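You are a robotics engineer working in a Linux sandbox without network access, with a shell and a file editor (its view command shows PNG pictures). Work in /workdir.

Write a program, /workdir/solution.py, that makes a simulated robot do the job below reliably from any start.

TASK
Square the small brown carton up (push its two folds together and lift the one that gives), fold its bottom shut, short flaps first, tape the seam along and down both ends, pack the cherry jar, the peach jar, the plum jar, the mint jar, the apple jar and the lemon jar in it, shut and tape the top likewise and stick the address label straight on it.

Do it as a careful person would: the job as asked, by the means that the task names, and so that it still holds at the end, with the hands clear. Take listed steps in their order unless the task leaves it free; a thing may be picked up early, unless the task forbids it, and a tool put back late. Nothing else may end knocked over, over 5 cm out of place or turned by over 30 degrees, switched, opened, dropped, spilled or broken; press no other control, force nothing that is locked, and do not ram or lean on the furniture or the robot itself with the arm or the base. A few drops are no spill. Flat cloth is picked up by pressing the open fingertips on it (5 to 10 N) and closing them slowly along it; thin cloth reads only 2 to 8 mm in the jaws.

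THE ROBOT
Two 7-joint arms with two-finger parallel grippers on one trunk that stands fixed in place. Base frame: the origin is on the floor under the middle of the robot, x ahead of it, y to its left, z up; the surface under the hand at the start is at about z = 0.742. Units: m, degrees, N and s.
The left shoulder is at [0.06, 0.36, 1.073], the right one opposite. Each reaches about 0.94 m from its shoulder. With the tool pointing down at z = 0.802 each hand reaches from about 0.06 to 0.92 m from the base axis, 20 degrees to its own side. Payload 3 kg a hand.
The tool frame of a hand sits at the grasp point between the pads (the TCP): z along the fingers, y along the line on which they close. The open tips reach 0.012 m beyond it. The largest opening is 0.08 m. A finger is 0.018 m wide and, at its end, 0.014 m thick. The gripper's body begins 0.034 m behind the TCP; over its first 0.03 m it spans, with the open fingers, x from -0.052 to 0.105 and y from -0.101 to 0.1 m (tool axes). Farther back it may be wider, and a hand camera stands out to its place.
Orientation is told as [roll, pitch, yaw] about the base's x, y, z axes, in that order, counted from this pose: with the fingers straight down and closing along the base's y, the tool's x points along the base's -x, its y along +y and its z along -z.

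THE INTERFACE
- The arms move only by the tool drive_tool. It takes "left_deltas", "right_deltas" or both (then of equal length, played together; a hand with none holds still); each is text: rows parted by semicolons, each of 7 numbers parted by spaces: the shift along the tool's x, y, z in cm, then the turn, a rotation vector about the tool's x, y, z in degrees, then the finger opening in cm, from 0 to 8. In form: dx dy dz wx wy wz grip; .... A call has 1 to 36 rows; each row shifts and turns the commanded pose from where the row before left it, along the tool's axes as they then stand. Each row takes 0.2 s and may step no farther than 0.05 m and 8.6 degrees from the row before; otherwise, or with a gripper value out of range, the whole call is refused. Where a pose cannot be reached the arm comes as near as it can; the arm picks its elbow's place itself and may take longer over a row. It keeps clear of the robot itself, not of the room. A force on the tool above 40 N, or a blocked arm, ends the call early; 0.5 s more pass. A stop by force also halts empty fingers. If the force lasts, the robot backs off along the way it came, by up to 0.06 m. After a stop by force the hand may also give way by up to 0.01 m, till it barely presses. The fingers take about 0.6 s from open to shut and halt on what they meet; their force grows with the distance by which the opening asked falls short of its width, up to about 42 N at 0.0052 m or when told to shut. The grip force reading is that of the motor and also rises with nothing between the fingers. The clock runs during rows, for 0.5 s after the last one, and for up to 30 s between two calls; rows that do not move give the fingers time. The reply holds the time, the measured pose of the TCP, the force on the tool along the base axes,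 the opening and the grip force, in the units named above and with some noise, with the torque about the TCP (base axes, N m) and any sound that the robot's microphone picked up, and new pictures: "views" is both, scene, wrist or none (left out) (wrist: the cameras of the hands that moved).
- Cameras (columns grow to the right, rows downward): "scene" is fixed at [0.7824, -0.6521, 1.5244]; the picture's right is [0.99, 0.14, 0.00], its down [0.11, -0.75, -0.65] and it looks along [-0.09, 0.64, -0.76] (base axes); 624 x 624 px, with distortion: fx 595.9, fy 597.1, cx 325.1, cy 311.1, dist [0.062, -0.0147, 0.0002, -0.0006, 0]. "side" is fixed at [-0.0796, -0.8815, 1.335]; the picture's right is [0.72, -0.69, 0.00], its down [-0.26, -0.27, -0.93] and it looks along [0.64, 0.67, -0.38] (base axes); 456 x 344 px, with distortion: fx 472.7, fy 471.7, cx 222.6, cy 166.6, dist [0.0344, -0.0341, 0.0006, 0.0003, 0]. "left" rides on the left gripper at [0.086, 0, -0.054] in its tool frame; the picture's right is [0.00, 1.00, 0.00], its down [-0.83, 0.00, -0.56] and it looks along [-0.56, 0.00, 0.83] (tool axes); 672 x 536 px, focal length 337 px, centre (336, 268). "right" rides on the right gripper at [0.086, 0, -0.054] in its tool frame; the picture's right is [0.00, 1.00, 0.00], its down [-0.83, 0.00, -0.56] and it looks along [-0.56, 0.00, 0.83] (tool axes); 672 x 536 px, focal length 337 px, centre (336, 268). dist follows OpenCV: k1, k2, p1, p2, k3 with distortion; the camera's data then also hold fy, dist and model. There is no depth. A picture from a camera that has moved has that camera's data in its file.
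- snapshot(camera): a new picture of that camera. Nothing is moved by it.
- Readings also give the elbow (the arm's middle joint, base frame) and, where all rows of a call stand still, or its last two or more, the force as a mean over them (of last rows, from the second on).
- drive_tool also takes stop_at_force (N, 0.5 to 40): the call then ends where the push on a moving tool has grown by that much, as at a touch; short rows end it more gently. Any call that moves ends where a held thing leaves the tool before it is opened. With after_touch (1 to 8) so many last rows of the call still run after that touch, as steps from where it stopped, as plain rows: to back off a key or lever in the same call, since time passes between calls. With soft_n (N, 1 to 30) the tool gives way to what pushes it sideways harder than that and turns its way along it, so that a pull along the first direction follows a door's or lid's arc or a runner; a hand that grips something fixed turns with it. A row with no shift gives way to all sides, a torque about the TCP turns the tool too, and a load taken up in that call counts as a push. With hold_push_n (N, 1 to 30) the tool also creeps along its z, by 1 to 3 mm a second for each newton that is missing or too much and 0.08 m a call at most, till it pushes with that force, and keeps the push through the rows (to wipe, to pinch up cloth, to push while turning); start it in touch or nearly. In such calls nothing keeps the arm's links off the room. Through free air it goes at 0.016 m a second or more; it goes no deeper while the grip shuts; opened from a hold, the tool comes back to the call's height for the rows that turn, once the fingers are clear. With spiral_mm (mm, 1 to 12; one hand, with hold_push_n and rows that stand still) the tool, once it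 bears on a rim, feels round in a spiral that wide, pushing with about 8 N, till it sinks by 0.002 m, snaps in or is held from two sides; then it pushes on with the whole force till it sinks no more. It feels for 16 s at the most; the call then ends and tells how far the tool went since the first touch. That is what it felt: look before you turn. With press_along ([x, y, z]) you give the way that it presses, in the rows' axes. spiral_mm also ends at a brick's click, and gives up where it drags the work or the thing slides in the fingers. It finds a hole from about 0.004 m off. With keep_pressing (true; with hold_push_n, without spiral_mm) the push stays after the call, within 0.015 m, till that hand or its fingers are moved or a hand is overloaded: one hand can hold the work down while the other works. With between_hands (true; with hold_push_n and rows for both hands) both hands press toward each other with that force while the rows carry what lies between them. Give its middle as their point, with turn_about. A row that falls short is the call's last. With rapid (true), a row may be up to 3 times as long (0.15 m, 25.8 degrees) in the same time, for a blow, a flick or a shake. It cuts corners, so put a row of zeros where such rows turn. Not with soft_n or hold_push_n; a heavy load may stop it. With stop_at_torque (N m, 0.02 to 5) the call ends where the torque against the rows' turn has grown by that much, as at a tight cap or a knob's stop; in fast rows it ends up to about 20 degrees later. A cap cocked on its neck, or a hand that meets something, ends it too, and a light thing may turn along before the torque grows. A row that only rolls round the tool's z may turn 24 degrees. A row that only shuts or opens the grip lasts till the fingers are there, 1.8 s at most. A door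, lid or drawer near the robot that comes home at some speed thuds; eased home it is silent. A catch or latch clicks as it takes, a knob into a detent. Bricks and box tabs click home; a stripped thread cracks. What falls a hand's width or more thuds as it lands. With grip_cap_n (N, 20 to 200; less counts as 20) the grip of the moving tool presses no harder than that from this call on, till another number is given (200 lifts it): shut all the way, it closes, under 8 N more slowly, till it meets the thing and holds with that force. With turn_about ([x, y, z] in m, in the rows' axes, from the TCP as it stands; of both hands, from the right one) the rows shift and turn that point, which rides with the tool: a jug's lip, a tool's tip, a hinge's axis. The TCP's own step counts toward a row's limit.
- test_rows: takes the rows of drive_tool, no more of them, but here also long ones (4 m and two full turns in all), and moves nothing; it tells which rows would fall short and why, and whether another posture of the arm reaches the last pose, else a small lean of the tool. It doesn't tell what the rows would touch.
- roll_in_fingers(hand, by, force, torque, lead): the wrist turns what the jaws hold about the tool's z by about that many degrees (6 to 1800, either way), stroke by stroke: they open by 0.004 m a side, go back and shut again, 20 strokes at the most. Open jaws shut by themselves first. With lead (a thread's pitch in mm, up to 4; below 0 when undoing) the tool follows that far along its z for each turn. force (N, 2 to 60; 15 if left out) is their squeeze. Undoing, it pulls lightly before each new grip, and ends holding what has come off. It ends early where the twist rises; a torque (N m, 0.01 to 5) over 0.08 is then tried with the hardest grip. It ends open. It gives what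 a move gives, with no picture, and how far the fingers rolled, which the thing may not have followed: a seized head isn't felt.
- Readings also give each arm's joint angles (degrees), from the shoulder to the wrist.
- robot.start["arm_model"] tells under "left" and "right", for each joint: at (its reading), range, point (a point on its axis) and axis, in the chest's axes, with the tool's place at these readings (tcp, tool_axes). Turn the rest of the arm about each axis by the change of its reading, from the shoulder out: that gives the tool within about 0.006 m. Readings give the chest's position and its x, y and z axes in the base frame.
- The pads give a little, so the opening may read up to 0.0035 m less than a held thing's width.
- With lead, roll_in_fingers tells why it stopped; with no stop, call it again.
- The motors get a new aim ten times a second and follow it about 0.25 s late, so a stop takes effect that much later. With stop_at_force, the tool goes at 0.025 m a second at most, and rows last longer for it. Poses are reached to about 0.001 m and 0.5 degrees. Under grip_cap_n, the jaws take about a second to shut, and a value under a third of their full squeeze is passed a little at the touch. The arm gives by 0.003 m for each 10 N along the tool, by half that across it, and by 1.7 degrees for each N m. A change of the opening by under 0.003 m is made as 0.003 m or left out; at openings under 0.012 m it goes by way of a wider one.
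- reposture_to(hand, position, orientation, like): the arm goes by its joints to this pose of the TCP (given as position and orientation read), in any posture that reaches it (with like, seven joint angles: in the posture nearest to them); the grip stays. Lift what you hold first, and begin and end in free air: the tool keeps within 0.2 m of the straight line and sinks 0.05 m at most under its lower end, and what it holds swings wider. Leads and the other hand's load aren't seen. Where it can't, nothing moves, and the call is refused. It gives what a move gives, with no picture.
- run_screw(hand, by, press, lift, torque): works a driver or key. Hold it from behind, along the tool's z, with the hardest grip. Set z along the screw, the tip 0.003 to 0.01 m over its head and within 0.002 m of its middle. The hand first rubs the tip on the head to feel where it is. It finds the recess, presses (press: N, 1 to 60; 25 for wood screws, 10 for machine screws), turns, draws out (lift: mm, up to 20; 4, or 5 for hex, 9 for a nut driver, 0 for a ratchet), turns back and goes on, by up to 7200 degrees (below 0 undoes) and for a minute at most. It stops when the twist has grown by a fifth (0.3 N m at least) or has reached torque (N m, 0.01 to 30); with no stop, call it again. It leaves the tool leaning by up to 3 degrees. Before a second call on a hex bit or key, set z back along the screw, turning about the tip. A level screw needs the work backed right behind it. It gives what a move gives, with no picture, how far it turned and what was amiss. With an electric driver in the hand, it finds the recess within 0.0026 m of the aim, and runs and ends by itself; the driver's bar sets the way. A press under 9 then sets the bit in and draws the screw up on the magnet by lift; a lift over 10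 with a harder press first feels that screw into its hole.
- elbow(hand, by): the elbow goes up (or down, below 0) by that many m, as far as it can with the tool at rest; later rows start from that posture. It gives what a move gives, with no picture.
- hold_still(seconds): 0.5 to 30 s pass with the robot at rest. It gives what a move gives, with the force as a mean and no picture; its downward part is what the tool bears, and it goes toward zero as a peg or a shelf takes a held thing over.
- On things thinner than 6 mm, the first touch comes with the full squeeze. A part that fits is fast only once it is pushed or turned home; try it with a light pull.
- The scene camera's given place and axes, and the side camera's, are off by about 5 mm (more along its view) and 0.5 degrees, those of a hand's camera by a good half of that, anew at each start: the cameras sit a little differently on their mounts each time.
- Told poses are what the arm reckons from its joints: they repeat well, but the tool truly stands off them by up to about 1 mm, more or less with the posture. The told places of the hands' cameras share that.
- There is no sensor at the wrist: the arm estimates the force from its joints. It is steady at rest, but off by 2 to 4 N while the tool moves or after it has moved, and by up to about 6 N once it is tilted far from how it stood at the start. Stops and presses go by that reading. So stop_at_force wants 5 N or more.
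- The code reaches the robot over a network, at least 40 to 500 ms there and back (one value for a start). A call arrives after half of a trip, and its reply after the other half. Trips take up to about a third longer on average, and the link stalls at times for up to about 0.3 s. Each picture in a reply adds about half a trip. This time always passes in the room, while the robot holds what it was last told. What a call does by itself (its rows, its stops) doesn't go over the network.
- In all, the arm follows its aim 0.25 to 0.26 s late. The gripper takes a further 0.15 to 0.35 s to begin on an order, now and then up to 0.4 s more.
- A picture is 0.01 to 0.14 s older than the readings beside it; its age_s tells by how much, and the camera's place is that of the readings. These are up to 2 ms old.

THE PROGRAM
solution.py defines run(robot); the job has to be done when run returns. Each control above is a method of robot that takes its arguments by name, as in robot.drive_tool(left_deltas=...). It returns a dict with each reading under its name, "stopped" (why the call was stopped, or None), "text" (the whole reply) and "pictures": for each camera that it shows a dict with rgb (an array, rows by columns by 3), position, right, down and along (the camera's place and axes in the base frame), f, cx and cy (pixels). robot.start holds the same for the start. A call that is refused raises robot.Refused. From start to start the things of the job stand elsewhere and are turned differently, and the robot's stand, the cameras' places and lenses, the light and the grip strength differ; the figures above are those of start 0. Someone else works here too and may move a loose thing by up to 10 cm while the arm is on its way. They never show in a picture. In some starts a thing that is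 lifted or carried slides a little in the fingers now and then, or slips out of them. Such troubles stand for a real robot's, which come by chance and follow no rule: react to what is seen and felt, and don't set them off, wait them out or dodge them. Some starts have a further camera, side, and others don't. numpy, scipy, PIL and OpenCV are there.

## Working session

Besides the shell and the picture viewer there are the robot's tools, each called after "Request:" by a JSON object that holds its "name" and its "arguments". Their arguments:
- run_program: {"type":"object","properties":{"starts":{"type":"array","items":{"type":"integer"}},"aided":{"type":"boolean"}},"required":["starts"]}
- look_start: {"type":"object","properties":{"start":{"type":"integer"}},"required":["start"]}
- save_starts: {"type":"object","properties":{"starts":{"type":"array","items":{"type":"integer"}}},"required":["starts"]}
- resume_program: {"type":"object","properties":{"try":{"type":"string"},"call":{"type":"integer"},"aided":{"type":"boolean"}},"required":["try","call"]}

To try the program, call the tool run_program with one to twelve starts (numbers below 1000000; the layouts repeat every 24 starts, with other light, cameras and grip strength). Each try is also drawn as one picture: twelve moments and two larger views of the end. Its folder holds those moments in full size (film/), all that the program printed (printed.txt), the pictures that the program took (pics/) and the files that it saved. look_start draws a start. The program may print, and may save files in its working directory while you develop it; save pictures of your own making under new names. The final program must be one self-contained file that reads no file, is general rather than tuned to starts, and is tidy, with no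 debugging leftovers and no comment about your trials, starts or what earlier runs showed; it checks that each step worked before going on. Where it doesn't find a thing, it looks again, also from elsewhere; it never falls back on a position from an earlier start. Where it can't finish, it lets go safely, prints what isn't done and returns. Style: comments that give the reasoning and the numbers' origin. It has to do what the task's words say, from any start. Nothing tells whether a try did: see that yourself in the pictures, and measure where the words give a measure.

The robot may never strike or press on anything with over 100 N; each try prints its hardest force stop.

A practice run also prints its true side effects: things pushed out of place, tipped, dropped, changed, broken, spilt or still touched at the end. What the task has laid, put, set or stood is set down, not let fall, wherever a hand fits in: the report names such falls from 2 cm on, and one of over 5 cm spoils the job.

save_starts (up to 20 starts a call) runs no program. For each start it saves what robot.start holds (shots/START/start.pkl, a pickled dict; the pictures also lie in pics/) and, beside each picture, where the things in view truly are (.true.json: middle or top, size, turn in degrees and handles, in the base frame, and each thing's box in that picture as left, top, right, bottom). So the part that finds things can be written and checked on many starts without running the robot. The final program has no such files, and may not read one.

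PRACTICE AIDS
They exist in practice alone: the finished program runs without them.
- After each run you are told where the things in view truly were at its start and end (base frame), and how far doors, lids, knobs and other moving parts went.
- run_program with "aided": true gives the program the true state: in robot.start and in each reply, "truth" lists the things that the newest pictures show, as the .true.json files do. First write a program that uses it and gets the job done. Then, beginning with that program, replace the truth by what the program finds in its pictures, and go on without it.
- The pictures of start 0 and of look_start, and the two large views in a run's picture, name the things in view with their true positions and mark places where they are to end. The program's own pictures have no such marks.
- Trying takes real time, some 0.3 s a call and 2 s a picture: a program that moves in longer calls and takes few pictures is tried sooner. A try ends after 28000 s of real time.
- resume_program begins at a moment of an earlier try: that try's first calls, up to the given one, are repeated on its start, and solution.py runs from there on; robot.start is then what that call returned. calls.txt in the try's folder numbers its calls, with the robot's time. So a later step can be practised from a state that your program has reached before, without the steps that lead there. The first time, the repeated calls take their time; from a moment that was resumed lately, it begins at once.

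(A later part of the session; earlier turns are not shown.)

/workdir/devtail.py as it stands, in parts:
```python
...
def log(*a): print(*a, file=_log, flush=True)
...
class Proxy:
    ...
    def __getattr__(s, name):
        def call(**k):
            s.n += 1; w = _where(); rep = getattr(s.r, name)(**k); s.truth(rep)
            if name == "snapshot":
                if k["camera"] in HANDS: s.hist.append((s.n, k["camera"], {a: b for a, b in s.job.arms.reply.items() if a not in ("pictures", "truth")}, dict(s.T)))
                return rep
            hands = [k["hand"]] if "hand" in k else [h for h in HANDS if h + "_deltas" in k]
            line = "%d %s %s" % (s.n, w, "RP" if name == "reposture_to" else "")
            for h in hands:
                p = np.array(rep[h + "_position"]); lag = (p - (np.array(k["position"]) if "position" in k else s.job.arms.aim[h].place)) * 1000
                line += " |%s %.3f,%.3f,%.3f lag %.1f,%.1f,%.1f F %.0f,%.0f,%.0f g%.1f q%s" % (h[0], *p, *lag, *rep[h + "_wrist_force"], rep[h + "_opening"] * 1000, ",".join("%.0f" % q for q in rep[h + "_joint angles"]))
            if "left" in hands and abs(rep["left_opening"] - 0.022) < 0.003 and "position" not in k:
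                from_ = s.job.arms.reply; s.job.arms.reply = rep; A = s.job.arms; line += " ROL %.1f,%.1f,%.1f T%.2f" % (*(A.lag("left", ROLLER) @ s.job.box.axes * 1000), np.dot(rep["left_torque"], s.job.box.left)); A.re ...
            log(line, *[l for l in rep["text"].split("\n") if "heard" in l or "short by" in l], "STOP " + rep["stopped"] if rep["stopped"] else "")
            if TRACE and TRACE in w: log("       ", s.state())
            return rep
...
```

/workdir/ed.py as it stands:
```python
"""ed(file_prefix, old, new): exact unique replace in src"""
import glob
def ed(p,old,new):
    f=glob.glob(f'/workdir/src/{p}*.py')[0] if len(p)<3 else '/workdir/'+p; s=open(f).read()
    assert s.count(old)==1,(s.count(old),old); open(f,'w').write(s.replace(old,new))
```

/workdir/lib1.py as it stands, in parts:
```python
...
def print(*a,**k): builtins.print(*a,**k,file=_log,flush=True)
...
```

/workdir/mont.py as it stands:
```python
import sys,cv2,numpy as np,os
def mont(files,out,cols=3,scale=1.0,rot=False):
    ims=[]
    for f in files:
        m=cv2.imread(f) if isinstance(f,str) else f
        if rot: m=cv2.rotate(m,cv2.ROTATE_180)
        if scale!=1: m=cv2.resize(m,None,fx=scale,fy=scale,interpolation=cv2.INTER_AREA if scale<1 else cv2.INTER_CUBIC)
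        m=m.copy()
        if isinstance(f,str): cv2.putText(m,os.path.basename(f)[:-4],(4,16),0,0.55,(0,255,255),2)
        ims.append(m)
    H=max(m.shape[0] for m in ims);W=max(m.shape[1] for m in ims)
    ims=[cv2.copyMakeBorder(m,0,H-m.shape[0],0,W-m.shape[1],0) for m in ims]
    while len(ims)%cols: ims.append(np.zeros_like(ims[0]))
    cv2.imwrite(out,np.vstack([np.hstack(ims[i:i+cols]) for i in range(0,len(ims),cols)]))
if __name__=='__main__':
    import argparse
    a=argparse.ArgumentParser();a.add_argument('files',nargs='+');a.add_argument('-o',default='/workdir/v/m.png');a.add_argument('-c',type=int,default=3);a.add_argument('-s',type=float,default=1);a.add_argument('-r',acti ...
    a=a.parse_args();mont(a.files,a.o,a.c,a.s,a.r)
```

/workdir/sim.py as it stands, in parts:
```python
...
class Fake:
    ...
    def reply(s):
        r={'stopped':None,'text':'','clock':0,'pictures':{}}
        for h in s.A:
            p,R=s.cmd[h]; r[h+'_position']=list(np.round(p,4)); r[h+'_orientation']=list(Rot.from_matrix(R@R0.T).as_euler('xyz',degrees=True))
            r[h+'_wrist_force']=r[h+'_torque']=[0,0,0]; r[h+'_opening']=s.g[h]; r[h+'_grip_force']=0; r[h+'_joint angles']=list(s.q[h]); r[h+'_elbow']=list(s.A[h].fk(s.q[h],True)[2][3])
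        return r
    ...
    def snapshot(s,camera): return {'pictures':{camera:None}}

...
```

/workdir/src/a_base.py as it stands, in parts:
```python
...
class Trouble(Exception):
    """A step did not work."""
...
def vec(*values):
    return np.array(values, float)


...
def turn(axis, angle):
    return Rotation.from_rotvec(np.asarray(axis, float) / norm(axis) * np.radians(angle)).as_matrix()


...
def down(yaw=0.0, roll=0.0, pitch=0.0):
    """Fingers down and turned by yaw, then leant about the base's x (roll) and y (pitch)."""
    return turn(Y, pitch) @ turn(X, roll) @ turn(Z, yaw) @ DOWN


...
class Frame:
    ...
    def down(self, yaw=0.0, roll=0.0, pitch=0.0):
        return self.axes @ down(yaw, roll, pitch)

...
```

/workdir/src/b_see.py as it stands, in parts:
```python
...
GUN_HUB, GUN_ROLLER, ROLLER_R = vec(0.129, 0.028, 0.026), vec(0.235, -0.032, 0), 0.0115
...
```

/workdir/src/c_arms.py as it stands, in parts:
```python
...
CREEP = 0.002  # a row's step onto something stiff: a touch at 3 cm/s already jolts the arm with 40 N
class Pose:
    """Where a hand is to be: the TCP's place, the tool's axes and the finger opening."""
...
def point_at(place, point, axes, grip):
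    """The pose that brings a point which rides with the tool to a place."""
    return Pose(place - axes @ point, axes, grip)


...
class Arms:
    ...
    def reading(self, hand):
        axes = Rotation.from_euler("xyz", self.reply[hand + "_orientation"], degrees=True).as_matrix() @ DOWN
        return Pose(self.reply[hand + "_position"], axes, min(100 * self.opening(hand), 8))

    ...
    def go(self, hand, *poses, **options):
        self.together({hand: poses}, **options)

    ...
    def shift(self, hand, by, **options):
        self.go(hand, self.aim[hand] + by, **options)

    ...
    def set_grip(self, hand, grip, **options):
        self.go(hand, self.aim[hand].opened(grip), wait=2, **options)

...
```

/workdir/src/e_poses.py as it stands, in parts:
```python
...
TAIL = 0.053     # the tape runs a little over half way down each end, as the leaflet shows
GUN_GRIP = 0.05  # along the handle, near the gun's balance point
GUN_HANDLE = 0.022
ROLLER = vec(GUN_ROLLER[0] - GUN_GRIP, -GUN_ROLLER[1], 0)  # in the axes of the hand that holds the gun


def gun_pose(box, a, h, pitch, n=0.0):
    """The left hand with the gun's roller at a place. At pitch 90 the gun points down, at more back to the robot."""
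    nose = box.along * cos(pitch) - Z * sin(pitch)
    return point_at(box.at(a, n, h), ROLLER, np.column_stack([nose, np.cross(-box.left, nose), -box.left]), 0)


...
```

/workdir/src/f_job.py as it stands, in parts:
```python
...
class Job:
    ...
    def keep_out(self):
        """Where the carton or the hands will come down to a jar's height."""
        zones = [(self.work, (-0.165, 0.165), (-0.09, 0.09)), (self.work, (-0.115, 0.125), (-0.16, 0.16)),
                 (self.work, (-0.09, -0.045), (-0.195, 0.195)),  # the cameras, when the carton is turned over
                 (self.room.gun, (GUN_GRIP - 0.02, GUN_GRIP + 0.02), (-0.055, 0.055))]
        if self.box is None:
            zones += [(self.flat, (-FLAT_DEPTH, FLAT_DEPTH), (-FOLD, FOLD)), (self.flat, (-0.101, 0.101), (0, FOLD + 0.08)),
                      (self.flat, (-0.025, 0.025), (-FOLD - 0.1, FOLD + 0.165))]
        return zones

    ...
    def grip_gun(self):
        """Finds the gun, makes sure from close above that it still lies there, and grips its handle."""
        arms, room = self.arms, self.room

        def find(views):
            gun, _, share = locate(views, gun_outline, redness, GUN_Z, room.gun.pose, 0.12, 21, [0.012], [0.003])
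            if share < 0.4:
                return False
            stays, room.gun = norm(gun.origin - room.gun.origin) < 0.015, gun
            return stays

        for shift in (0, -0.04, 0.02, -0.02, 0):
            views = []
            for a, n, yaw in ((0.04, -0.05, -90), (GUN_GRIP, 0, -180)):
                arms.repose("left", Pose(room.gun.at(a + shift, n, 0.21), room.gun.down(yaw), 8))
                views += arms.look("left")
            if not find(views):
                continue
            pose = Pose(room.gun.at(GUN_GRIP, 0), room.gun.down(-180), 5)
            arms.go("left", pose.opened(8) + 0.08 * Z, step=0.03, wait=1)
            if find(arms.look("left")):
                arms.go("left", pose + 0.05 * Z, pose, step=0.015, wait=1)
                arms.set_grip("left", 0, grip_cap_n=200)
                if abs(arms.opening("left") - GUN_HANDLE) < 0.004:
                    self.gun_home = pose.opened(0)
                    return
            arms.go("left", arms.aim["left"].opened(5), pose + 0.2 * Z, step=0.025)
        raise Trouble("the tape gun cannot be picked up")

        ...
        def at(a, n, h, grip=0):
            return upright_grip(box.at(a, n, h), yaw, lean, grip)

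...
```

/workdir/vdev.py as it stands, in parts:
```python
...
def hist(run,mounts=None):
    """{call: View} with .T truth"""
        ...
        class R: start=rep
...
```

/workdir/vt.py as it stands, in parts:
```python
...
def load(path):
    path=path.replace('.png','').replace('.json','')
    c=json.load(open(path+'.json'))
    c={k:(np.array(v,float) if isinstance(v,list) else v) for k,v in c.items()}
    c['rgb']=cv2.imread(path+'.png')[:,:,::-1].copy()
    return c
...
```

View /workdir/v/m.png

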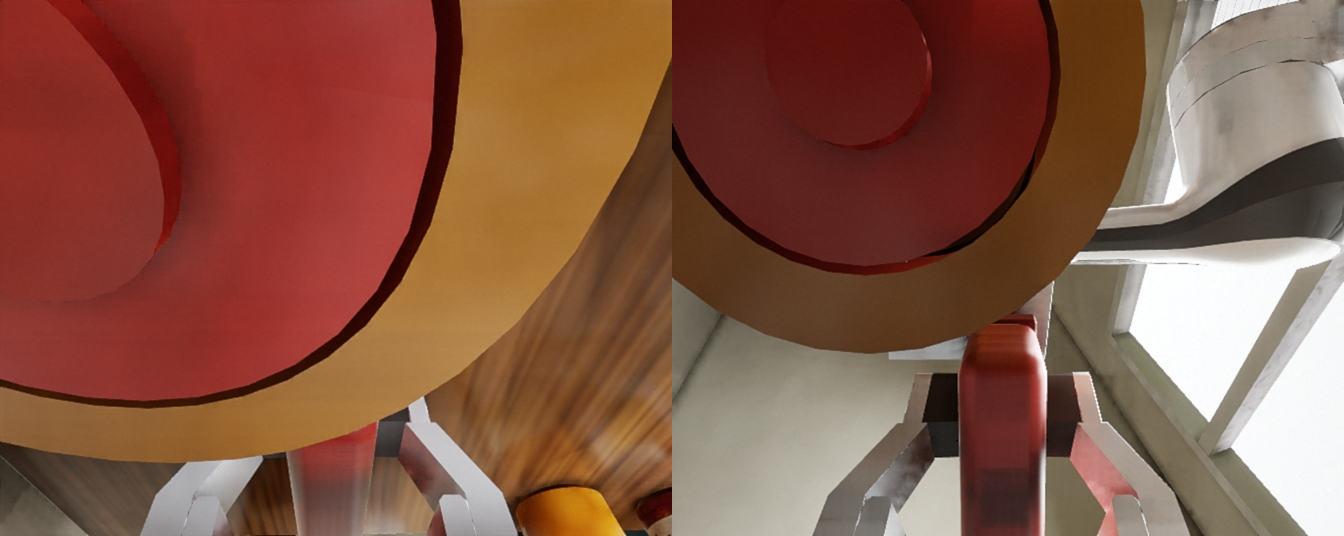

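```bash
cd /workdir && cat vdev.py | head -50; python3 - <<'E'
import pickle,glob,numpy as np
for d in sorted(glob.glob('/workdir/runs/061_start*')+glob.glob('/workdir/runs/066*')):
    try: h=pickle.load(open(d+'/hist.pkl','rb'))
    except Exception as e: print(d,'nohist'); continue
    o=[(x[0],x[1][0],round(x[2][hh+'_opening'],4),x[2][hh+'_grip_force']) for x in h for hh in ('left','right') if x[2][hh+'_grip_force']>5]
    print(d[-11:],o[:4])
E
grep -n "grip" runs/066_start20/calls.txt | head -5 | cut -c1-200
```

```text
"""offline access to saved pictures as View objects"""
import sys,glob,json,pickle,cv2,numpy as np
def build(parts=None):
    return ''.join(open(f).read() for f in sorted(glob.glob('/workdir/src/*.py')))
exec(build())
np.set_printoptions(precision=4,suppress=True,linewidth=200)
def finger_hulls(p,R,g):
    F=np.array([(x,y,z) for x in(-.013,.013) for y,z in((-.004,.016),(.018,.016),(.03,-.02),(.03,-.05),(-.004,-.05))])
    return [p+((F+[0,g/2,0])*[1,s,1])@R.T for s in(1,-1)]
def loadv(path,g=0.08,mount=np.zeros(6)):
    c=json.load(open(path+'.json')); c['rgb']=cv2.imread(path+'.png')[:,:,::-1].copy()
    A=np.column_stack([c['right'],c['down'],c['along']]); C=np.column_stack([(0,1,0),(-.827,0,-.563),(-.563,0,.827)]); R=A@np.linalg.inv(C); p=np.array(c['position'])-R@(0.086,0,-0.054)
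    return View(path.split('_')[-1],c,finger_hulls(p,R,g),mount)
def survey(s):
    d=glob.glob(f'/workdir/runs/051_start{s}')[0]
    return [loadv(f[:-4]) for f in sorted(glob.glob(d+'/pics/*t.png'))],pickle.load(open(d+'/truth.pkl','rb'))
NAMES='cherry peach plum mint apple lemon'.split()
from mont import mont
def show(views,outlines=(),out='/workdir/v/m.png',cols=3,scale=0.7,rot=True):
    ims=[]
    for v in views:
        m=np.ascontiguousarray(np.nan_to_num(v.rgb,nan=60).astype(np.uint8)[...,::-1])
        for P in outlines:
            for u in v.pixels(P): cv2.circle(m,(int(np.clip(u[0],-99,999)),int(np.clip(u[1],-99,999))),1,(255,255,0),-1)
        ims.append(m)
    mont(ims,out,cols=cols,scale=scale,rot=rot)
def unpack(o):
    if isinstance(o,tuple) and o and isinstance(o[0],str): return {"F":Frame,"P":Pose}[o[0]](*o[1:])
    if isinstance(o,dict): return {k:unpack(v) for k,v in o.items()}
    return o
def ckpt(run,i=None):
    f=sorted(glob.glob(f'/workdir/runs/{run}/ck*.pkl'),key=lambda f:int(f.split('ck')[-1][:-4]))[-1] if i is None else f'/workdir/runs/{run}/ck{i}.pkl'
    return unpack(pickle.load(open(f,'rb')))
def hist(run,mounts=None):
    """{call: View} with .T truth"""
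    H=pickle.load(open(f'/workdir/runs/{run}/hist.pkl','rb')); files=[f for f in sorted(glob.glob(f'/workdir/runs/{run}/pics/*t.png')) if not f.split('/')[-1].startswith('000')][-len(H):]
    mounts=mounts or ckpt(run)['arms']['mounts']; out={}
    for (n,cam,rep,T),f in zip(H,files):
        assert f.endswith(cam+'.png')
        c=json.load(open(f[:-4]+'.json')); c['rgb']=cv2.imread(f)[:,:,::-1].copy()
        class R: start=rep
        A=Arms(R); A.mounts=mounts; v=out[n]=A.view(cam,c); v.T=T; v.file=f; v.arms=A
    return out
061_start12 []
061_start13 []
061_start14 []
061_start15 []
061_start16 []
061_start17 []
061_start18 []
061_start19 []
061_start20 []
061_start21 []
061_start22 []
061_start23 []
066_start20 [(160, 'l', 0.0221, 25.0), (164, 'l', 0.0221, 24.7), (179, 'l', 0.0221, 24.9), (183, 'l', 0.0221, 24.8)]
```

```bash
cd /workdir && ls runs | tail -12; ls runs/066_start20; sed -n 150,166p runs/066_start20/calls.txt | cut -c1-200; python3 - <<'E'
import pickle,glob,numpy as np
for d in sorted(glob.glob('/workdir/runs/0[56]*')):
    try: h=pickle.load(open(d+'/hist.pkl','rb'))
    except Exception as e: continue
    o=[(x[0],x[1][0],round(x[2][hh+'_opening'],4),x[2][hh+'_grip_force']) for x in h for hh in ('left','right') if x[2][hh+'_grip_force']>5]
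    if o: print(d[-11:],o[:4])
E
grep -rhoi "grip[_ ]force[^,]\{0,12\}" runs/0[0-4]*/printed.txt | sort | uniq -c | sort -n -r | head
```

```text
061_start17
061_start18
061_start19
061_start20
061_start21
061_start22
061_start23
062_start20
063_start22
064_start20
065_start20
066_start20
calls.txt
ck5.pkl
film
film.png
hist.pkl
log.txt
pics
printed.txt
solution.py
150 270.9 s snapshot
151 271.2 s snapshot
152 273.1 s reposture_to
153 273.3 s snapshot
154 276.5 s reposture_to
155 276.7 s snapshot
156 279.0 s drive_tool
157 279.2 s snapshot
158 281.7 s drive_tool
159 283.4 s drive_tool
160 283.7 s snapshot
161 285.1 s drive_tool
162 287.6 s drive_tool
163 292.8 s drive_tool
164 293.0 s snapshot
165 294.1 s drive_tool
166 299.2 s drive_tool
065_start20 [(159, 'l', 0.0221, 25.4), (164, 'l', 0.0221, 24.6), (171, 'l', 0.0221, 24.8), (172, 'r', 0.0221, 24.8)]
066_start20 [(160, 'l', 0.0221, 25.0), (164, 'l', 0.0221, 24.7), (179, 'l', 0.0221, 24.9), (183, 'l', 0.0221, 24.8)]
      2 grip_force'
      1 grip_force: 0.1
      1 grip_force: 0.0
```

```bash
cd /workdir && for r in 062_start20 063_start22 064_start20 065_start20; do echo $r; grep -h "GUN" runs/$r/log.txt | sed 's/.*GUN/GUN/' | head -7 | cut -c1-110; done; cat exp.py | head -40; python3 - <<'E'
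import json,glob
f=sorted(glob.glob('/workdir/shots/*/pics/*scene.true.json'))[0]
for t in json.load(open(f)):
    if 'gun' in t['name']: print(t)
E
```

```text
062_start20
GUN [0.428, 0.03, 1.114] [0.431, 0.076, 1.197] y-71.0 t117 age 0
GUN [0.409, -0.06, 0.975] [0.384, -0.023, 1.059] y-39.0 t116 age 0
GUN [0.414, -0.058, 0.975] [0.389, -0.021, 1.059] y-39.0 t116 age 0
GUN [0.419, -0.057, 0.975] [0.394, -0.02, 1.059] y-39.0 t116 age 0
GUN [0.421, -0.057, 0.975] [0.398, -0.019, 1.059] y-41.0 t116 age 0
GUN [0.422, -0.057, 0.975] [0.4, -0.018, 1.059] y-41.0 t116 age 0
GUN [0.423, -0.057, 0.975] [0.401, -0.018, 1.059] y-42.0 t116 age 0
063_start22
GUN [0.422, 0.028, 1.113] [0.423, 0.074, 1.196] y-70.0 t117 age 0
GUN [0.406, -0.063, 0.974] [0.38, -0.026, 1.058] y-37.0 t116 age 0
GUN [0.411, -0.061, 0.974] [0.386, -0.024, 1.058] y-37.0 t116 age 0
GUN [0.415, -0.06, 0.975] [0.391, -0.022, 1.059] y-39.0 t116 age 0
GUN [0.418, -0.06, 0.975] [0.394, -0.022, 1.058] y-40.0 t116 age 0
GUN [0.418, -0.059, 0.975] [0.395, -0.021, 1.059] y-40.0 t116 age 0
GUN [0.419, -0.059, 0.975] [0.396, -0.021, 1.059] y-41.0 t116 age 0
064_start20
GUN gripped handle [-49.  -1.   0.] droop 0 age 0 grip 24.5 t 291.0
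GUN 0.005 handle [-48.  -0.   0.] droop 0 age 0 grip 25.0 t 292.2
GUN 0.005 handle [-49.  -0.   0.] droop 0 age 0 grip 25.0 t 293.5
GUN 0.01 handle [-49.   0.  -0.] droop -0 age 0 grip 24.4 t 294.7
GUN 0.02 handle [-48.  -0.  -8.] droop 10 age 0 grip 24.7 t 296.2
GUN 0.03 handle [-48.  -0.  -9.] droop 11 age 0 grip 24.3 t 298.0
GUN 0.03 handle [-48.   0.  -8.] droop 10 age 0 grip 24.4 t 299.6
065_start20
GUN gripped handle [-49.  -0. -12.] droop -0 age 0 t 283.5
GUN 0.02 handle [-49.   0. -13.] droop -0 age 0 t 285.2
GUN 0.13 handle [-43.  -0. -25.] droop 15 age 0 t 287.3
GUN way handle [-43.  -0. -25.] droop 14 age 0 t 290.2
GUN down handle [-44.   0. -25.] droop 15 age 0 t 294.4
GUN near handle [-44.   0. -25.] droop 15 age 0 t 296.1
GUN near handle [-43.   0. -24.] droop 15 age 0 t 298.5
def gs(tag):
    P.snapshot(camera="scene"); g=P.T["red tape gun"]; R=arms.reading("left")
    c,h=((np.array(v)-R.place)@R.axes for v in (g["centre"],g["handles"][0]))
    log("   GUN",tag,"handle",np.round(h*1000),"droop %.0f"%np.degrees(np.arctan2((c-h)[2],(c-h)[0])),"age",P.n-g["n"],"t",arms.reply["clock"])
gun=job.room.gun; box=job.box
arms.repose("left", Pose(gun.at(GUN_GRIP, 0, 0.21), gun.down(-180), 8))
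gun,_,sh=locate(arms.look("left"), gun_outline, redness, GUN_Z, gun.pose, 0.12, 21, [0.012], [0.003])
pose = Pose(gun.at(GUN_GRIP, 0,-0.014), gun.down(-180), 5)
arms.go("left", pose + 0.06 * Z, step=0.03)
arms.go("left", pose+0.008*Z, step=0.015, wait=1)
arms.go("left", pose-0.001*Z, step=0.002, wait=2)
arms.set_grip("left", 0, grip_cap_n=200); gs("gripped"); arms.look("left")
for d in (0.02,0.13):
    arms.shift("left", d * Z, step=0.01 if d<0.1 else 0.03); gs(d)
arms.look("left")
home=pose.opened(0)
arms.go("left", Pose((0.62, box.origin[1] + 0.25, 1.1), turn(Y, 35) @ home.axes, 0)); gs("way")
arms.go("left",gun_pose(box, -0.128, 0.06, 90, 0.08)+0.014*box.left*-1); gs("down")
arms.go("left",gun_pose(box, -0.135, 0.03, 90, -0.014)); gs("near"); arms.look("left","right")
arms.go("left",gun_pose(box, -0.135, -0.05, 70, -0.014)); gs("near"); arms.look("left","right")
arms.go("left",wait=30,*[arms.aim["left"]]); gs("wait")
raise Trouble("end")Traceback (most recent call last):
  File "<stdin>", line 4, in <module>
TypeError: string indices must be integers, not 'str'
```

```bash
cd /workdir && cat > exp.py <<'E'
def gs(tag):
    P.snapshot(camera="scene"); g=P.T["red tape gun"]; R=arms.reading("left")
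    c,h=((np.array(v)-R.place)@R.axes for v in (g["centre"],g["handles"][0]))
    log("   GUN",tag,"handle",np.round(h*1000),"droop %.0f"%np.degrees(np.arctan2((c-h)[2],(c-h)[0])),"age",P.n-g["n"],"t",arms.reply["clock"],"force",arms.reply["left_grip_force"])
job.grip_gun(); gs("gripped")
arms.shift("left",0.0005*Z,grip_cap_n=200,wait=5); gs("cap200 moving")
arms.shift("left",-0.0005*Z,grip_cap_n=100,wait=5); gs("cap100 moving")
arms.set_grip("left",5); arms.set_grip("left",0); gs("regrip cap100")
arms.set_grip("left",5); arms.set_grip("left",0,grip_cap_n=20); gs("regrip cap20")
arms.set_grip("left",5); arms.set_grip("left",0,grip_cap_n=200); gs("regrip cap200")
arms.set_grip("left",5)
gun=job.room.gun
lean=17
pose = Pose(gun.at(GUN_GRIP, 0,-0.005), gun.down(-180,0,-lean), 5)
arms.go("left", pose + 0.01 * Z, wait=2)
for d in (0.004,0.002,0,-0.002,-0.004): arms.go("left", pose+d*Z, step=0.002, wait=3)
gs("leant")
raise Trouble("end")
E
EXP=exp.py ./mk 5 061_start20:5; sed -n '/def gun_pose/,/^$/p' src/e_poses.py >/dev/null; python3 -c "
from vdev import *
print(down(-180,0,-17))"
```

```text
('061_start20', 5) resume call 151
[[ 0.9563  0.      0.2924]
 [ 0.     -1.      0.    ]
 [ 0.2924  0.     -0.9563]]
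```

Request:
{"name": "resume_program", "arguments": {"try": "061_start20", "call": 151, "aided": true}}

```text
start 20: the program ran to its end; ended at 313 s after 31 calls; force stops 0; side effects: gift carton back bottom is still touched; gift carton front bottom is still touched; picture: runs/067_start20/film.png
truly, at the start (base frame, m): cherry jar middle [0.628, 0.261, 0.77], turned 161.0 degrees; small brown carton inside top [0.679, 0.086, 0.82], turned -97.0 degrees; peach jar middle [0.729, 0.295, 0.77], turned -90.0 degrees; plum jar middle [0.823, 0.292, 0.77], turned -84.0 degrees; mint jar middle [0.674, -0.364, 0.77], turned 160.0 degrees; apple jar middle [0.633, -0.207, 0.77], turned 70.0 degrees; lemon jar middle [0.755, -0.215, 0.77], turned -62.0 degrees; address label middle [0.757, -0.335, 0.817], turned -90.0 degrees; label feeder middle [0.783, -0.335, 0.779], turned -90.0 degrees; small brown carton left bottom flap middle [0.643, 0.121, 0.75], turned to 0.0 degrees (shut 90.0, open 0.0); small brown carton front bottom flap middle [0.636, 0.091, 0.744], turned to 0.0 degrees (shut 90.0, open 0.0); small brown carton right wall middle [0.697, -0.098, 0.746], turned to 2.0 degrees (shut 90.0, open 0.0); small brown carton right bottom flap middle [0.618, -0.088, 0.746], turned to -0.0 degrees (shut 90.0, open 0.0); small brown carton back wall middle [0.701, -0.068, 0.753], turned to 178.0 degrees (shut 90.0, open 0.0); small brown carton back bottom flap middle [0.618, -0.058, 0.753], turned to 0.0 degrees (shut 90.0, open 0.0); small brown carton right top flap middle [0.777, -0.107, 0.746], turned to -0.0 degrees (shut 90.0, open 0.0)
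truly, at the end (base frame, m): small brown carton middle [0.637, -0.044, 0.863], turned 17.0 degrees; cherry jar middle [0.592, 0.232, 0.77], turned 157.0 degrees; small brown carton inside top [0.615, 0.029, 0.903], turned 17.0 degrees; peach jar middle [0.593, 0.302, 0.77], turned -128.0 degrees; plum jar middle [0.823, 0.292, 0.77], turned -84.0 degrees; mint jar middle [0.674, -0.364, 0.77], turned 160.0 degrees; apple jar middle [0.592, -0.238, 0.77], turned 68.0 degrees; lemon jar middle [0.755, -0.215, 0.77], turned -62.0 degrees; address label middle [0.757, -0.335, 0.817], turned -90.0 degrees; small brown carton front bottom flap middle [0.626, -0.008, 0.909], turned to 90.3 degrees (shut 90.0, open 0.0); small brown carton right bottom flap middle [0.68, 0.049, 0.905], turned to 90.0 degrees (shut 90.0, open 0.0); small brown carton back bottom flap middle [0.602, 0.066, 0.909], turned to 90.3 degrees (shut 90.0, open 0.0); red tape gun middle [0.769, 0.444, 0.771], turned -1.0 degrees; small brown carton left bottom flap middle [0.548, 0.009, 0.905], turned to 90.0 degrees (shut 90.0, open 0.0); small brown carton right wall middle [0.716, 0.061, 0.863], turned to 90.3 degrees (shut 90.0, open 0.0); small brown carton back wall middle [0.591, 0.102, 0.863], turned to 89.7 degrees (shut 90.0, open 0.0)
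truly, parts that move: small brown carton left bottom flap turns from 90 (shut) to 0 (open) degrees: 0 at the start, 0 to 90 on the way, 90 at the end; small brown carton front bottom flap turns from 90 (shut) to 0 (open) degrees: 0 at the start, 0 to 90.3 on the way, 90.3 at the end; small brown carton right wall turns from 90 (shut) to 0 (open) degrees: 2 at the start, 2 to 90.3 on the way, 90.3 at the end; small brown carton right bottom flap turns from 90 (shut) to 0 (open) degrees: -0 at the start, -0 to 90 on the way, 90 at the end; small brown carton back wall turns from 90 (shut) to 0 (open) degrees: 178 at the start, 89.7 to 178 on the way, 89.7 at the end; small brown carton back bottom flap turns from 90 (shut) to 0 (open) degrees: 0 at the start, 0 to 90.3 on the way, 90.3 at the end; small brown carton right top flap turns from 90 (shut) to 0 (open) degrees: -0 at the start, -0 to -0 on the way, -0 at the end; small brown carton left wall turns from 90 (shut) to 0 (open) degrees: 90.3 at the start, 90.3 to 90.3 on the way, 90.3 at the end
```

```bash
cd /workdir && sed 's/ q[-0-9,]*//g' runs/067_start20/log.txt | cut -c1-150 | grep -v "^1[56][0-9] grip_gun\|LOC\|cherr"
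```

```text
resumed from 061_start20 5
   GUN gripped handle [-49.  -0.   1.] droop 0 age 0 t 283.6 force 24.9
161   |l 0.723,0.427,0.772 lag -0.6,0.2,0.3 F -1,2,0 g22.1 ROL -0.5,0.4,0.3 T0.14 
   GUN cap200 moving handle [-49.  -0.   1.] droop 0 age 0 t 285.9 force 25.3
163   |l 0.723,0.427,0.772 lag -0.6,0.3,0.8 F 0,1,1 g22.1 ROL -0.5,0.5,0.8 T0.26 
   GUN cap100 moving handle [-49.  -0.   1.] droop 0 age 0 t 288.1 force 25.2
165   |l 0.724,0.427,0.772 lag -0.1,0.7,1.1 F 1,-0,-1 g49.9 
166   |l 0.723,0.426,0.771 lag -0.4,-0.4,0.0 F 1,0,-1 g22.1 ROL -0.5,-0.2,0.4 T-0.09 
   GUN regrip cap100 handle [-48.  -0.  -0.] droop 0 age 0 t 291.9 force 24.6
168   |l 0.724,0.427,0.771 lag -0.0,-0.0,0.5 F 0,1,-1 g49.9 
169   |l 0.723,0.427,0.771 lag -0.4,0.1,0.4 F 1,-0,0 g22.1 ROL -0.3,0.3,1.0 T0.01 
   GUN regrip cap20 handle [-48.  -1.   0.] droop 0 age 0 t 296.3 force 20.3
171   |l 0.723,0.427,0.772 lag -0.7,0.2,0.6 F 1,-0,-0 g49.9 
172   |l 0.724,0.427,0.771 lag -0.3,0.1,0.1 F -1,-0,-0 g22.1 ROL -0.1,0.5,0.4 T-0.12 
   GUN regrip cap200 handle [-49.  -1.   0.] droop 0 age 0 t 299.8 force 24.6
174   |l 0.724,0.426,0.771 lag -0.3,-0.2,0.5 F 1,-1,0 g49.9 
175   |l 0.725,0.426,0.776 lag -0.1,-0.2,-0.2 F -0,2,-2 g49.9 
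176   |l 0.725,0.427,0.770 lag 0.3,0.6,0.2 F 1,1,-0 g49.9 
177   |l 0.725,0.427,0.768 lag -0.0,0.4,-0.3 F 2,-0,-0 g49.9 
178   |l 0.726,0.427,0.766 lag 0.8,0.1,-0.3 F 0,1,-1 g49.9 
179   |l 0.725,0.427,0.764 lag 0.4,-0.0,0.3 F 1,-0,-0 g49.9 
180   |l 0.725,0.427,0.761 lag 0.6,0.1,-0.6 F 0,0,-0 g49.9 
   GUN leant handle [-45.   1. -24.] droop 17 age 0 t 312.4 force 0.1
== TROUBLE end ['<module>:18']
    TRUTH box 0.6140 0.0290 0.8630 psi 17.4 age 27 ctn [0.637, -0.044, 0.863] y17.0 t90 lebo 90 frbo 90 riwa 90 ribo 90 bawa 90 babo 90
```

```bash
cd /workdir
python3 - <<'E'
from ed import ed
ed('e','''GUN_GRIP = 0.05  # along the handle, near the gun's balance point
GUN_HANDLE = 0.022
ROLLER = vec(GUN_ROLLER[0] - GUN_GRIP, -GUN_ROLLER[1], 0)  # in the axes of the hand that holds the gun
''','''GUN_HANDLE = 0.022
# The gun is gripped at the front of its handle, 5 cm behind its balance point. A weak grip would let its nose
# sink; so the hand goes deep and leans back till the lump on its body lies on the handle and props it.
GUN_GRIP, GUN_LEAN = vec(0.05, 0, -0.011), turn(Y, 17)
GUN_HOLD = down(180) @ GUN_LEAN             # the tool's axes in the gun's frame
ROLLER = (GUN_ROLLER - GUN_GRIP) @ GUN_HOLD  # in the tool's axes
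''')
ed('e','''    return point_at(box.at(a, n, h), ROLLER, np.column_stack([nose, np.cross(-box.left, nose), -box.left]), 0)''',
'''    gun = np.column_stack([nose, np.cross(box.left, nose), box.left])
    return point_at(box.at(a, n, h), ROLLER, gun @ GUN_HOLD, 0)''')
ed('f','(GUN_GRIP - 0.02, GUN_GRIP + 0.02)','(0.03, 0.07)')
ed('f','(GUN_GRIP, 0, -180)):','(0.05, 0, -180)):')
ed('f','Pose(room.gun.at(GUN_GRIP, 0), room.gun.down(-180), 5)','Pose(room.gun.at(*GUN_GRIP), room.gun.axes @ GUN_HOLD, 5)')
ed('f','''pose + 0.05 * Z, pose, step=0.015, wait=1)
                arms.set_grip("left", 0, grip_cap_n=200)''','''pose + 0.05 * Z, pose + 0.006 * Z, step=0.015)
                arms.go("left", pose, step=CREEP, wait=2)
                arms.set_grip("left", 0, grip_cap_n=200)''')
ed('devtail.py','''F %.0f,%.0f,%.0f g%.1f q%s" % (h[0], *p, *lag, *rep[h + "_wrist_force"], rep[h + "_opening"] * 1000,''','''F %.0f,%.0f,%.0f g%.1f/%.0f q%s" % (h[0], *p, *lag, *rep[h + "_wrist_force"], rep[h + "_opening"] * 1000, rep[h + "_grip_force"],''')
E
grep -n "GUN" sim.py; grep -n "GUN_GRIP" src/*; python3 fake.py -v 20 s5 | cut -c1-150 | grep "fetch\|roll\|put_gun\|grip_gun"
```

```text
80:GUN=np.vstack([boxpts((-.11,.015),(-.011,.011),(-.018,.018)),boxpts((.0,.125),(-.045,.015),(.022,.028)),np.array([[.081+.051*np.cos(t),-.023+.051*np.sin(t),z] for t in np.linspace(0,6.28,30) for z in(-.026,0,.022)]),boxpts((.125,.194),(.01,.047),(-.027,.028))])
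src/e_poses.py:97:GUN_GRIP, GUN_LEAN = vec(0.05, 0, -0.011), turn(Y, 17)
src/e_poses.py:99:ROLLER = (GUN_ROLLER - GUN_GRIP) @ GUN_HOLD  # in the tool's axes
src/f_job.py:461:            pose = Pose(room.gun.at(*GUN_GRIP), room.gun.axes @ GUN_HOLD, 5)
  grip_gun:1285 l REPOST arms 106 wall 108 lenv 108 renv 168 l[-1,24,0,99,0,57,-88]
  grip_gun:1285 l REPOST arms 217 wall 62 lenv 61 renv 168 l[-5,25,0,97,0,58,-183]
  grip_gun:1290 l arms 211 wall 62 lenv 61 renv 168 l[-6,34,1,113,1,16,-184]
  grip_gun:1292 l arms 204 wall 63 lenv 0 renv 168 ! lenv 0 l[-6,44,1,110,1,10,-184]
  grip_gun:1293 l arms 204 wall 63 lenv 0 renv 168 ! lenv 0 l[-6,44,1,110,1,9,-184]
  grip_gun:1294 l arms 204 wall 63 lenv 0 renv 168 ! lenv 0 l[-6,44,1,110,1,9,-184]
  fetch_gun:1311 l arms 204 wall 63 lenv 4 renv 168 l[-6,42,1,111,1,11,-184]
  fetch_gun:1312 l arms 206 wall 63 lenv 44 renv 168 l[-6,24,1,114,1,26,-184]
  fetch_gun:1313 l arms 111 wall 84 lenv 83 renv 168 l[15,-27,19,148,110,42,-119]
  roll:1333 l arms 70 wall 132 lenv 290 renv 168 l[14,-6,36,144,155,37,-181]
  roll:1333 l arms 112 wall 156 lenv 284 renv 168 l[13,-5,36,144,154,37,-181]
  roll:1333 l arms 87 wall 151 lenv 274 renv 168 l[13,-10,34,142,146,33,-171]
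  roll:1333 l arms 24 wall 149 lenv 289 renv 168 l[11,-4,22,131,110,42,-118]
  roll:1333 l arms 7 wall 160 lenv 272 renv 168 ! arms 7 l[10,-1,21,129,108,43,-118]
  roll:1333 l arms 29 wall 134 lenv 94 renv 119 l[1,49,11,68,80,69,-59]
  roll:1333 l arms 78 wall 134 lenv 64 renv 119 l[1,58,10,54,77,72,-54]
  roll:1333 l arms 84 wall 135 lenv 54 renv 119 l[1,60,10,53,77,72,-55]
  roll:1333 l arms 74 wall 135 lenv 38 renv 119 l[1,61,10,56,79,71,-59]
  roll:1333 l arms 70 wall 135 lenv 44 renv 119 l[1,54,10,65,79,68,-67]
  roll:1333 l arms 74 wall 136 lenv 47 renv 119 l[3,32,11,83,80,59,-84]
  roll:1333 l arms 100 wall 133 lenv 211 renv 119 l[1,-7,13,128,93,54,-116]
  put_gun_back:1322 l arms 142 wall 133 lenv 221 renv 119 l[1,-7,13,128,93,54,-116]
  put_gun_back:1323 l arms 156 wall 63 lenv 62 renv 119 l[-9,24,4,114,-1,26,-182]
  put_gun_back:1324 l arms 309 wall 63 lenv 14 renv 119 l[-8,42,2,111,-2,11,-181]
  put_gun_back:1325 l arms 307 wall 63 lenv 0 renv 119 ! lenv 0 l[-8,44,2,110,-2,9,-181]
  put_gun_back:1326 l arms 307 wall 63 lenv 0 renv 119 ! lenv 0 l[-8,44,2,110,-2,9,-181]
  put_gun_back:1328 l arms 310 wall 63 lenv 34 renv 119 l[-9,21,4,113,-1,29,-182]
```

```bash
cd /workdir && sed -i '80a _c,_s=np.cos(np.radians(17)),np.sin(np.radians(17)); GUN=(GUN-[0,0,.011])@np.array([[_c,0,_s],[0,1,0],[-_s,0,_c]])' sim.py && cat > fk <<'E'
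#!/bin/bash
# fk ARGS: fake.py on all layouts in two processes -> /tmp/f.txt
python3 fake.py "$@" 0 1 2 3 4 5 6 7 8 9 10 11 > /tmp/f1.txt 2>&1 & python3 fake.py "$@" 12 13 14 15 16 17 18 19 20 21 22 23 > /tmp/f2.txt 2>&1; wait; cat /tmp/f1.txt /tmp/f2.txt > /tmp/f.txt
E
chmod +x fk; ./fk -v s5,10; cat > /tmp/an.py <<'E'
import re,collections,numpy as np
S=collections.OrderedDict(); lay=None; prev=None
for l in open('/tmp/f.txt'):
    if l.startswith('LAYOUT'): lay=l.split()[1]; k=0; top=0; prev=None; continue
    m=re.match(r'\s+(\w+):\d+ (\w+) .*?arms (-?\d+) wall (-?\d+) lenv (-?\d+) renv (-?\d+)(.*?) l\[(.*?)\]',l)
    if 'TROUBLE' in l or 'FAIL' in l: print(lay,l[:120].strip())
    if not m or m[1] not in('grip_gun','fetch_gun','roll','put_gun_back','press'): continue
    if m[1]=='grip_gun' and prev=='put_gun_back': top=1;k=0
    k+=1; prev=m[1]
    S.setdefault((top,k,m[1]),[]).append([int(m[3]),int(m[4]),int(m[5])]+[int(x) for x in m[8].split(',')])
    if re.search(r'lim|q4|q6',m[7]): print(lay,l[:140].strip())
for k,v in S.items():
    v=np.array(v); print(k,len(v),'arms/wall/env',v.min(0)[:3],'q',' '.join('%d..%d'%(a,b) for a,b in zip(v.min(0)[3:],v.max(0)[3:])))
E
python3 /tmp/an.py | cut -c1-150 | tail -60
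```

```text
22 fetch_gun:1312 l arms 201 wall 74 lenv 44 renv 131 ! llim 3 l[-9,22,5,116,7,26,-203]
22 roll:1333 l arms 77 wall 148 lenv 330 renv 131 ! llim 4 l[17,7,31,145,159,45,-194]
22 put_gun_back:1324 l arms 303 wall 74 lenv 14 renv 117 ! llim 4 l[-11,41,7,113,5,11,-204]
22 put_gun_back:1325 l arms 301 wall 74 lenv 0 renv 117 ! llim 4 lenv 0 l[-10,43,7,112,5,9,-204]
22 put_gun_back:1326 l arms 301 wall 74 lenv 0 renv 117 ! llim 4 lenv 0 l[-10,43,7,112,5,9,-204]
23 roll:1333 l arms 77 wall 142 lenv 333 renv 155 ! llim 4 l[24,6,24,145,159,45,-193]
(0, 1, 'grip_gun') 24 arms/wall/env [105  81 108] q -9..8 19..41 0..0 71..107 0..0 54..68 -103..-71
(0, 2, 'grip_gun') 24 arms/wall/env [128  62  61] q -13..4 21..42 0..0 70..103 0..0 56..68 -197..-166
(0, 3, 'grip_gun') 24 arms/wall/env [106  62  61] q -17..7 31..45 -4..5 92..119 -6..8 14..26 -205..-159
(0, 4, 'grip_gun') 24 arms/wall/env [95 63  0] q -17..7 41..54 -4..6 89..115 -6..8 7..21 -206..-158
(0, 5, 'grip_gun') 24 arms/wall/env [96 63  0] q -17..7 42..55 -4..6 88..115 -6..8 6..20 -206..-158
(0, 6, 'grip_gun') 24 arms/wall/env [97 63  0] q -17..7 42..55 -4..6 88..115 -6..8 6..20 -206..-158
(0, 7, 'fetch_gun') 24 arms/wall/env [95 63  0] q -17..7 39..52 -4..6 90..116 -6..8 8..22 -206..-159
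(0, 8, 'fetch_gun') 24 arms/wall/env [98 63 35] q -16..7 20..36 -4..5 93..119 -6..7 24..34 -203..-160
(0, 9, 'fetch_gun') 24 arms/wall/env [55 68 83] q 8..20 -33..-27 14..22 148..153 104..111 40..49 -120..-117
(0, 10, 'roll') 24 arms/wall/env [ 75  75 278] q 6..20 -13..-5 30..41 144..152 148..155 36..41 -182..-174
(0, 11, 'roll') 24 arms/wall/env [104 105 280] q 6..19 -12..-5 30..41 144..151 147..154 37..41 -181..-174
(0, 12, 'roll') 24 arms/wall/env [ 76  99 270] q 6..19 -17..-9 28..39 142..149 140..147 33..39 -172..-164
(0, 13, 'roll') 24 arms/wall/env [ 44  96 286] q 4..16 -9..-4 17..27 131..137 106..111 41..48 -118..-116
(0, 14, 'roll') 24 arms/wall/env [ 28 110 269] q 2..15 -5..-1 16..26 129..134 105..109 43..49 -118..-117
(0, 15, 'roll') 24 arms/wall/env [24 90 94] q -4..4 47..49 6..15 68..71 77..83 68..74 -60..-59
(0, 16, 'roll') 24 arms/wall/env [37 90 64] q -3..4 56..58 5..13 54..57 75..81 71..76 -55..-54
(0, 17, 'roll') 24 arms/wall/env [55 90 54] q -3..4 58..60 5..13 53..56 75..81 71..76 -56..-54
(0, 18, 'roll') 24 arms/wall/env [50 90 38] q -3..3 59..61 6..14 56..59 75..82 69..75 -60..-59
(0, 19, 'roll') 24 arms/wall/env [47 91 44] q -4..4 53..55 6..14 65..67 76..83 66..73 -68..-67
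(0, 20, 'roll') 24 arms/wall/env [47 92 46] q -3..7 30..32 6..15 83..86 78..83 57..64 -85..-83
(0, 21, 'roll') 24 arms/wall/env [ 64  82 172] q -7..7 -9..-7 7..17 128..130 89..93 53..59 -116..-116
(0, 22, 'put_gun_back') 24 arms/wall/env [124  82 172] q -7..7 -9..-7 7..17 128..130 89..93 53..59 -116..-116
(0, 23, 'put_gun_back') 24 arms/wall/env [139  63  62] q -20..4 20..36 -2..9 93..119 -8..4 24..34 -201..-159
(0, 24, 'put_gun_back') 24 arms/wall/env [209  63   7] q -19..6 39..52 -3..8 90..116 -9..3 8..22 -202..-157
(0, 25, 'put_gun_back') 24 arms/wall/env [207  63   0] q -19..6 42..55 -3..8 88..115 -9..3 6..20 -202..-157
(0, 26, 'put_gun_back') 24 arms/wall/env [207  63   0] q -19..6 42..55 -3..8 88..115 -9..3 6..20 -202..-157
(0, 27, 'put_gun_back') 24 arms/wall/env [212  63  26] q -20..4 17..34 -2..9 92..119 -7..4 27..37 -201..-160
(1, 1, 'grip_gun') 24 arms/wall/env [103  83 108] q -9..8 19..41 0..0 71..107 0..0 54..68 -103..-71
(1, 2, 'grip_gun') 24 arms/wall/env [161  62  61] q -13..4 21..42 0..0 70..103 0..0 56..68 -197..-166
(1, 3, 'grip_gun') 24 arms/wall/env [114  62  61] q -17..7 31..45 -4..5 92..119 -6..8 14..26 -205..-159
(1, 4, 'grip_gun') 24 arms/wall/env [106  63   0] q -17..7 41..54 -4..6 89..115 -6..8 7..21 -206..-158
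(1, 5, 'grip_gun') 24 arms/wall/env [104  63   0] q -17..7 42..55 -4..6 88..115 -6..8 6..20 -206..-158
(1, 6, 'grip_gun') 24 arms/wall/env [104  63   0] q -17..7 42..55 -4..6 88..115 -6..8 6..20 -206..-158
(1, 7, 'fetch_gun') 24 arms/wall/env [107  63   4] q -17..7 39..52 -4..6 90..116 -6..8 8..22 -206..-159
(1, 8, 'fetch_gun') 24 arms/wall/env [114  63  44] q -16..7 20..36 -4..5 93..119 -6..7 24..34 -203..-160
(1, 9, 'fetch_gun') 24 arms/wall/env [73 77 83] q 9..21 -24..-19 13..21 151..156 112..120 43..50 -135..-131
(1, 10, 'roll') 24 arms/wall/env [ 77  87 278] q 13..26 1..7 22..32 145..152 153..159 45..49 -194..-189
(1, 11, 'roll') 24 arms/wall/env [104 129 315] q 12..25 2..7 22..31 144..151 152..158 45..49 -193..-188
(1, 12, 'roll') 24 arms/wall/env [ 76 116 312] q 12..25 -5..1 22..31 143..150 147..153 40..44 -185..-180
(1, 13, 'roll') 24 arms/wall/env [ 44 112 302] q 6..18 -1..4 15..24 133..138 113..118 43..49 -130..-129
(1, 14, 'roll') 24 arms/wall/env [ 28 122 284] q 5..17 3..7 14..23 130..135 111..115 44..50 -130..-129
(1, 15, 'roll') 24 arms/wall/env [24 95 54] q -2..5 54..55 4..11 67..70 80..86 69..75 -66..-65
(1, 16, 'roll') 24 arms/wall/env [37 93 24] q -2..5 62..64 3..10 52..55 78..84 71..77 -60..-59
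(1, 17, 'roll') 24 arms/wall/env [55 94 14] q -1..5 65..67 3..10 50..53 77..84 71..77 -61..-59
(1, 18, 'roll') 24 arms/wall/env [50 94  0] q -1..5 67..69 4..10 51..55 78..85 70..76 -64..-63
(1, 19, 'roll') 24 arms/wall/env [47 96  4] q -1..5 60..62 4..11 61..64 79..85 67..73 -73..-71
(1, 20, 'roll') 24 arms/wall/env [47 96  7] q 0..8 35..37 4..12 85..88 82..87 57..64 -93..-91
(1, 21, 'roll') 24 arms/wall/env [ 64  85 171] q -4..9 -3..-1 5..15 131..133 94..98 53..59 -127..-127
(1, 22, 'put_gun_back') 24 arms/wall/env [124  85 172] q -4..9 -3..-1 5..15 131..133 94..98 53..59 -127..-127
(1, 23, 'put_gun_back') 24 arms/wall/env [140  63  62] q -17..6 20..36 -4..7 93..119 -6..6 24..34 -203..-160
(1, 24, 'put_gun_back') 24 arms/wall/env [217  63  14] q -17..7 39..52 -4..7 90..116 -7..5 8..22 -204..-158
(1, 25, 'put_gun_back') 24 arms/wall/env [215  63   0] q -17..7 42..55 -4..7 88..115 -7..5 6..20 -204..-158
(1, 26, 'put_gun_back') 24 arms/wall/env [215  63   0] q -17..7 42..55 -4..7 88..115 -7..5 6..20 -204..-158
(1, 27, 'put_gun_back') 24 arms/wall/env [221  63  34] q -17..6 17..34 -3..7 92..119 -6..6 27..37 -202..-161
```

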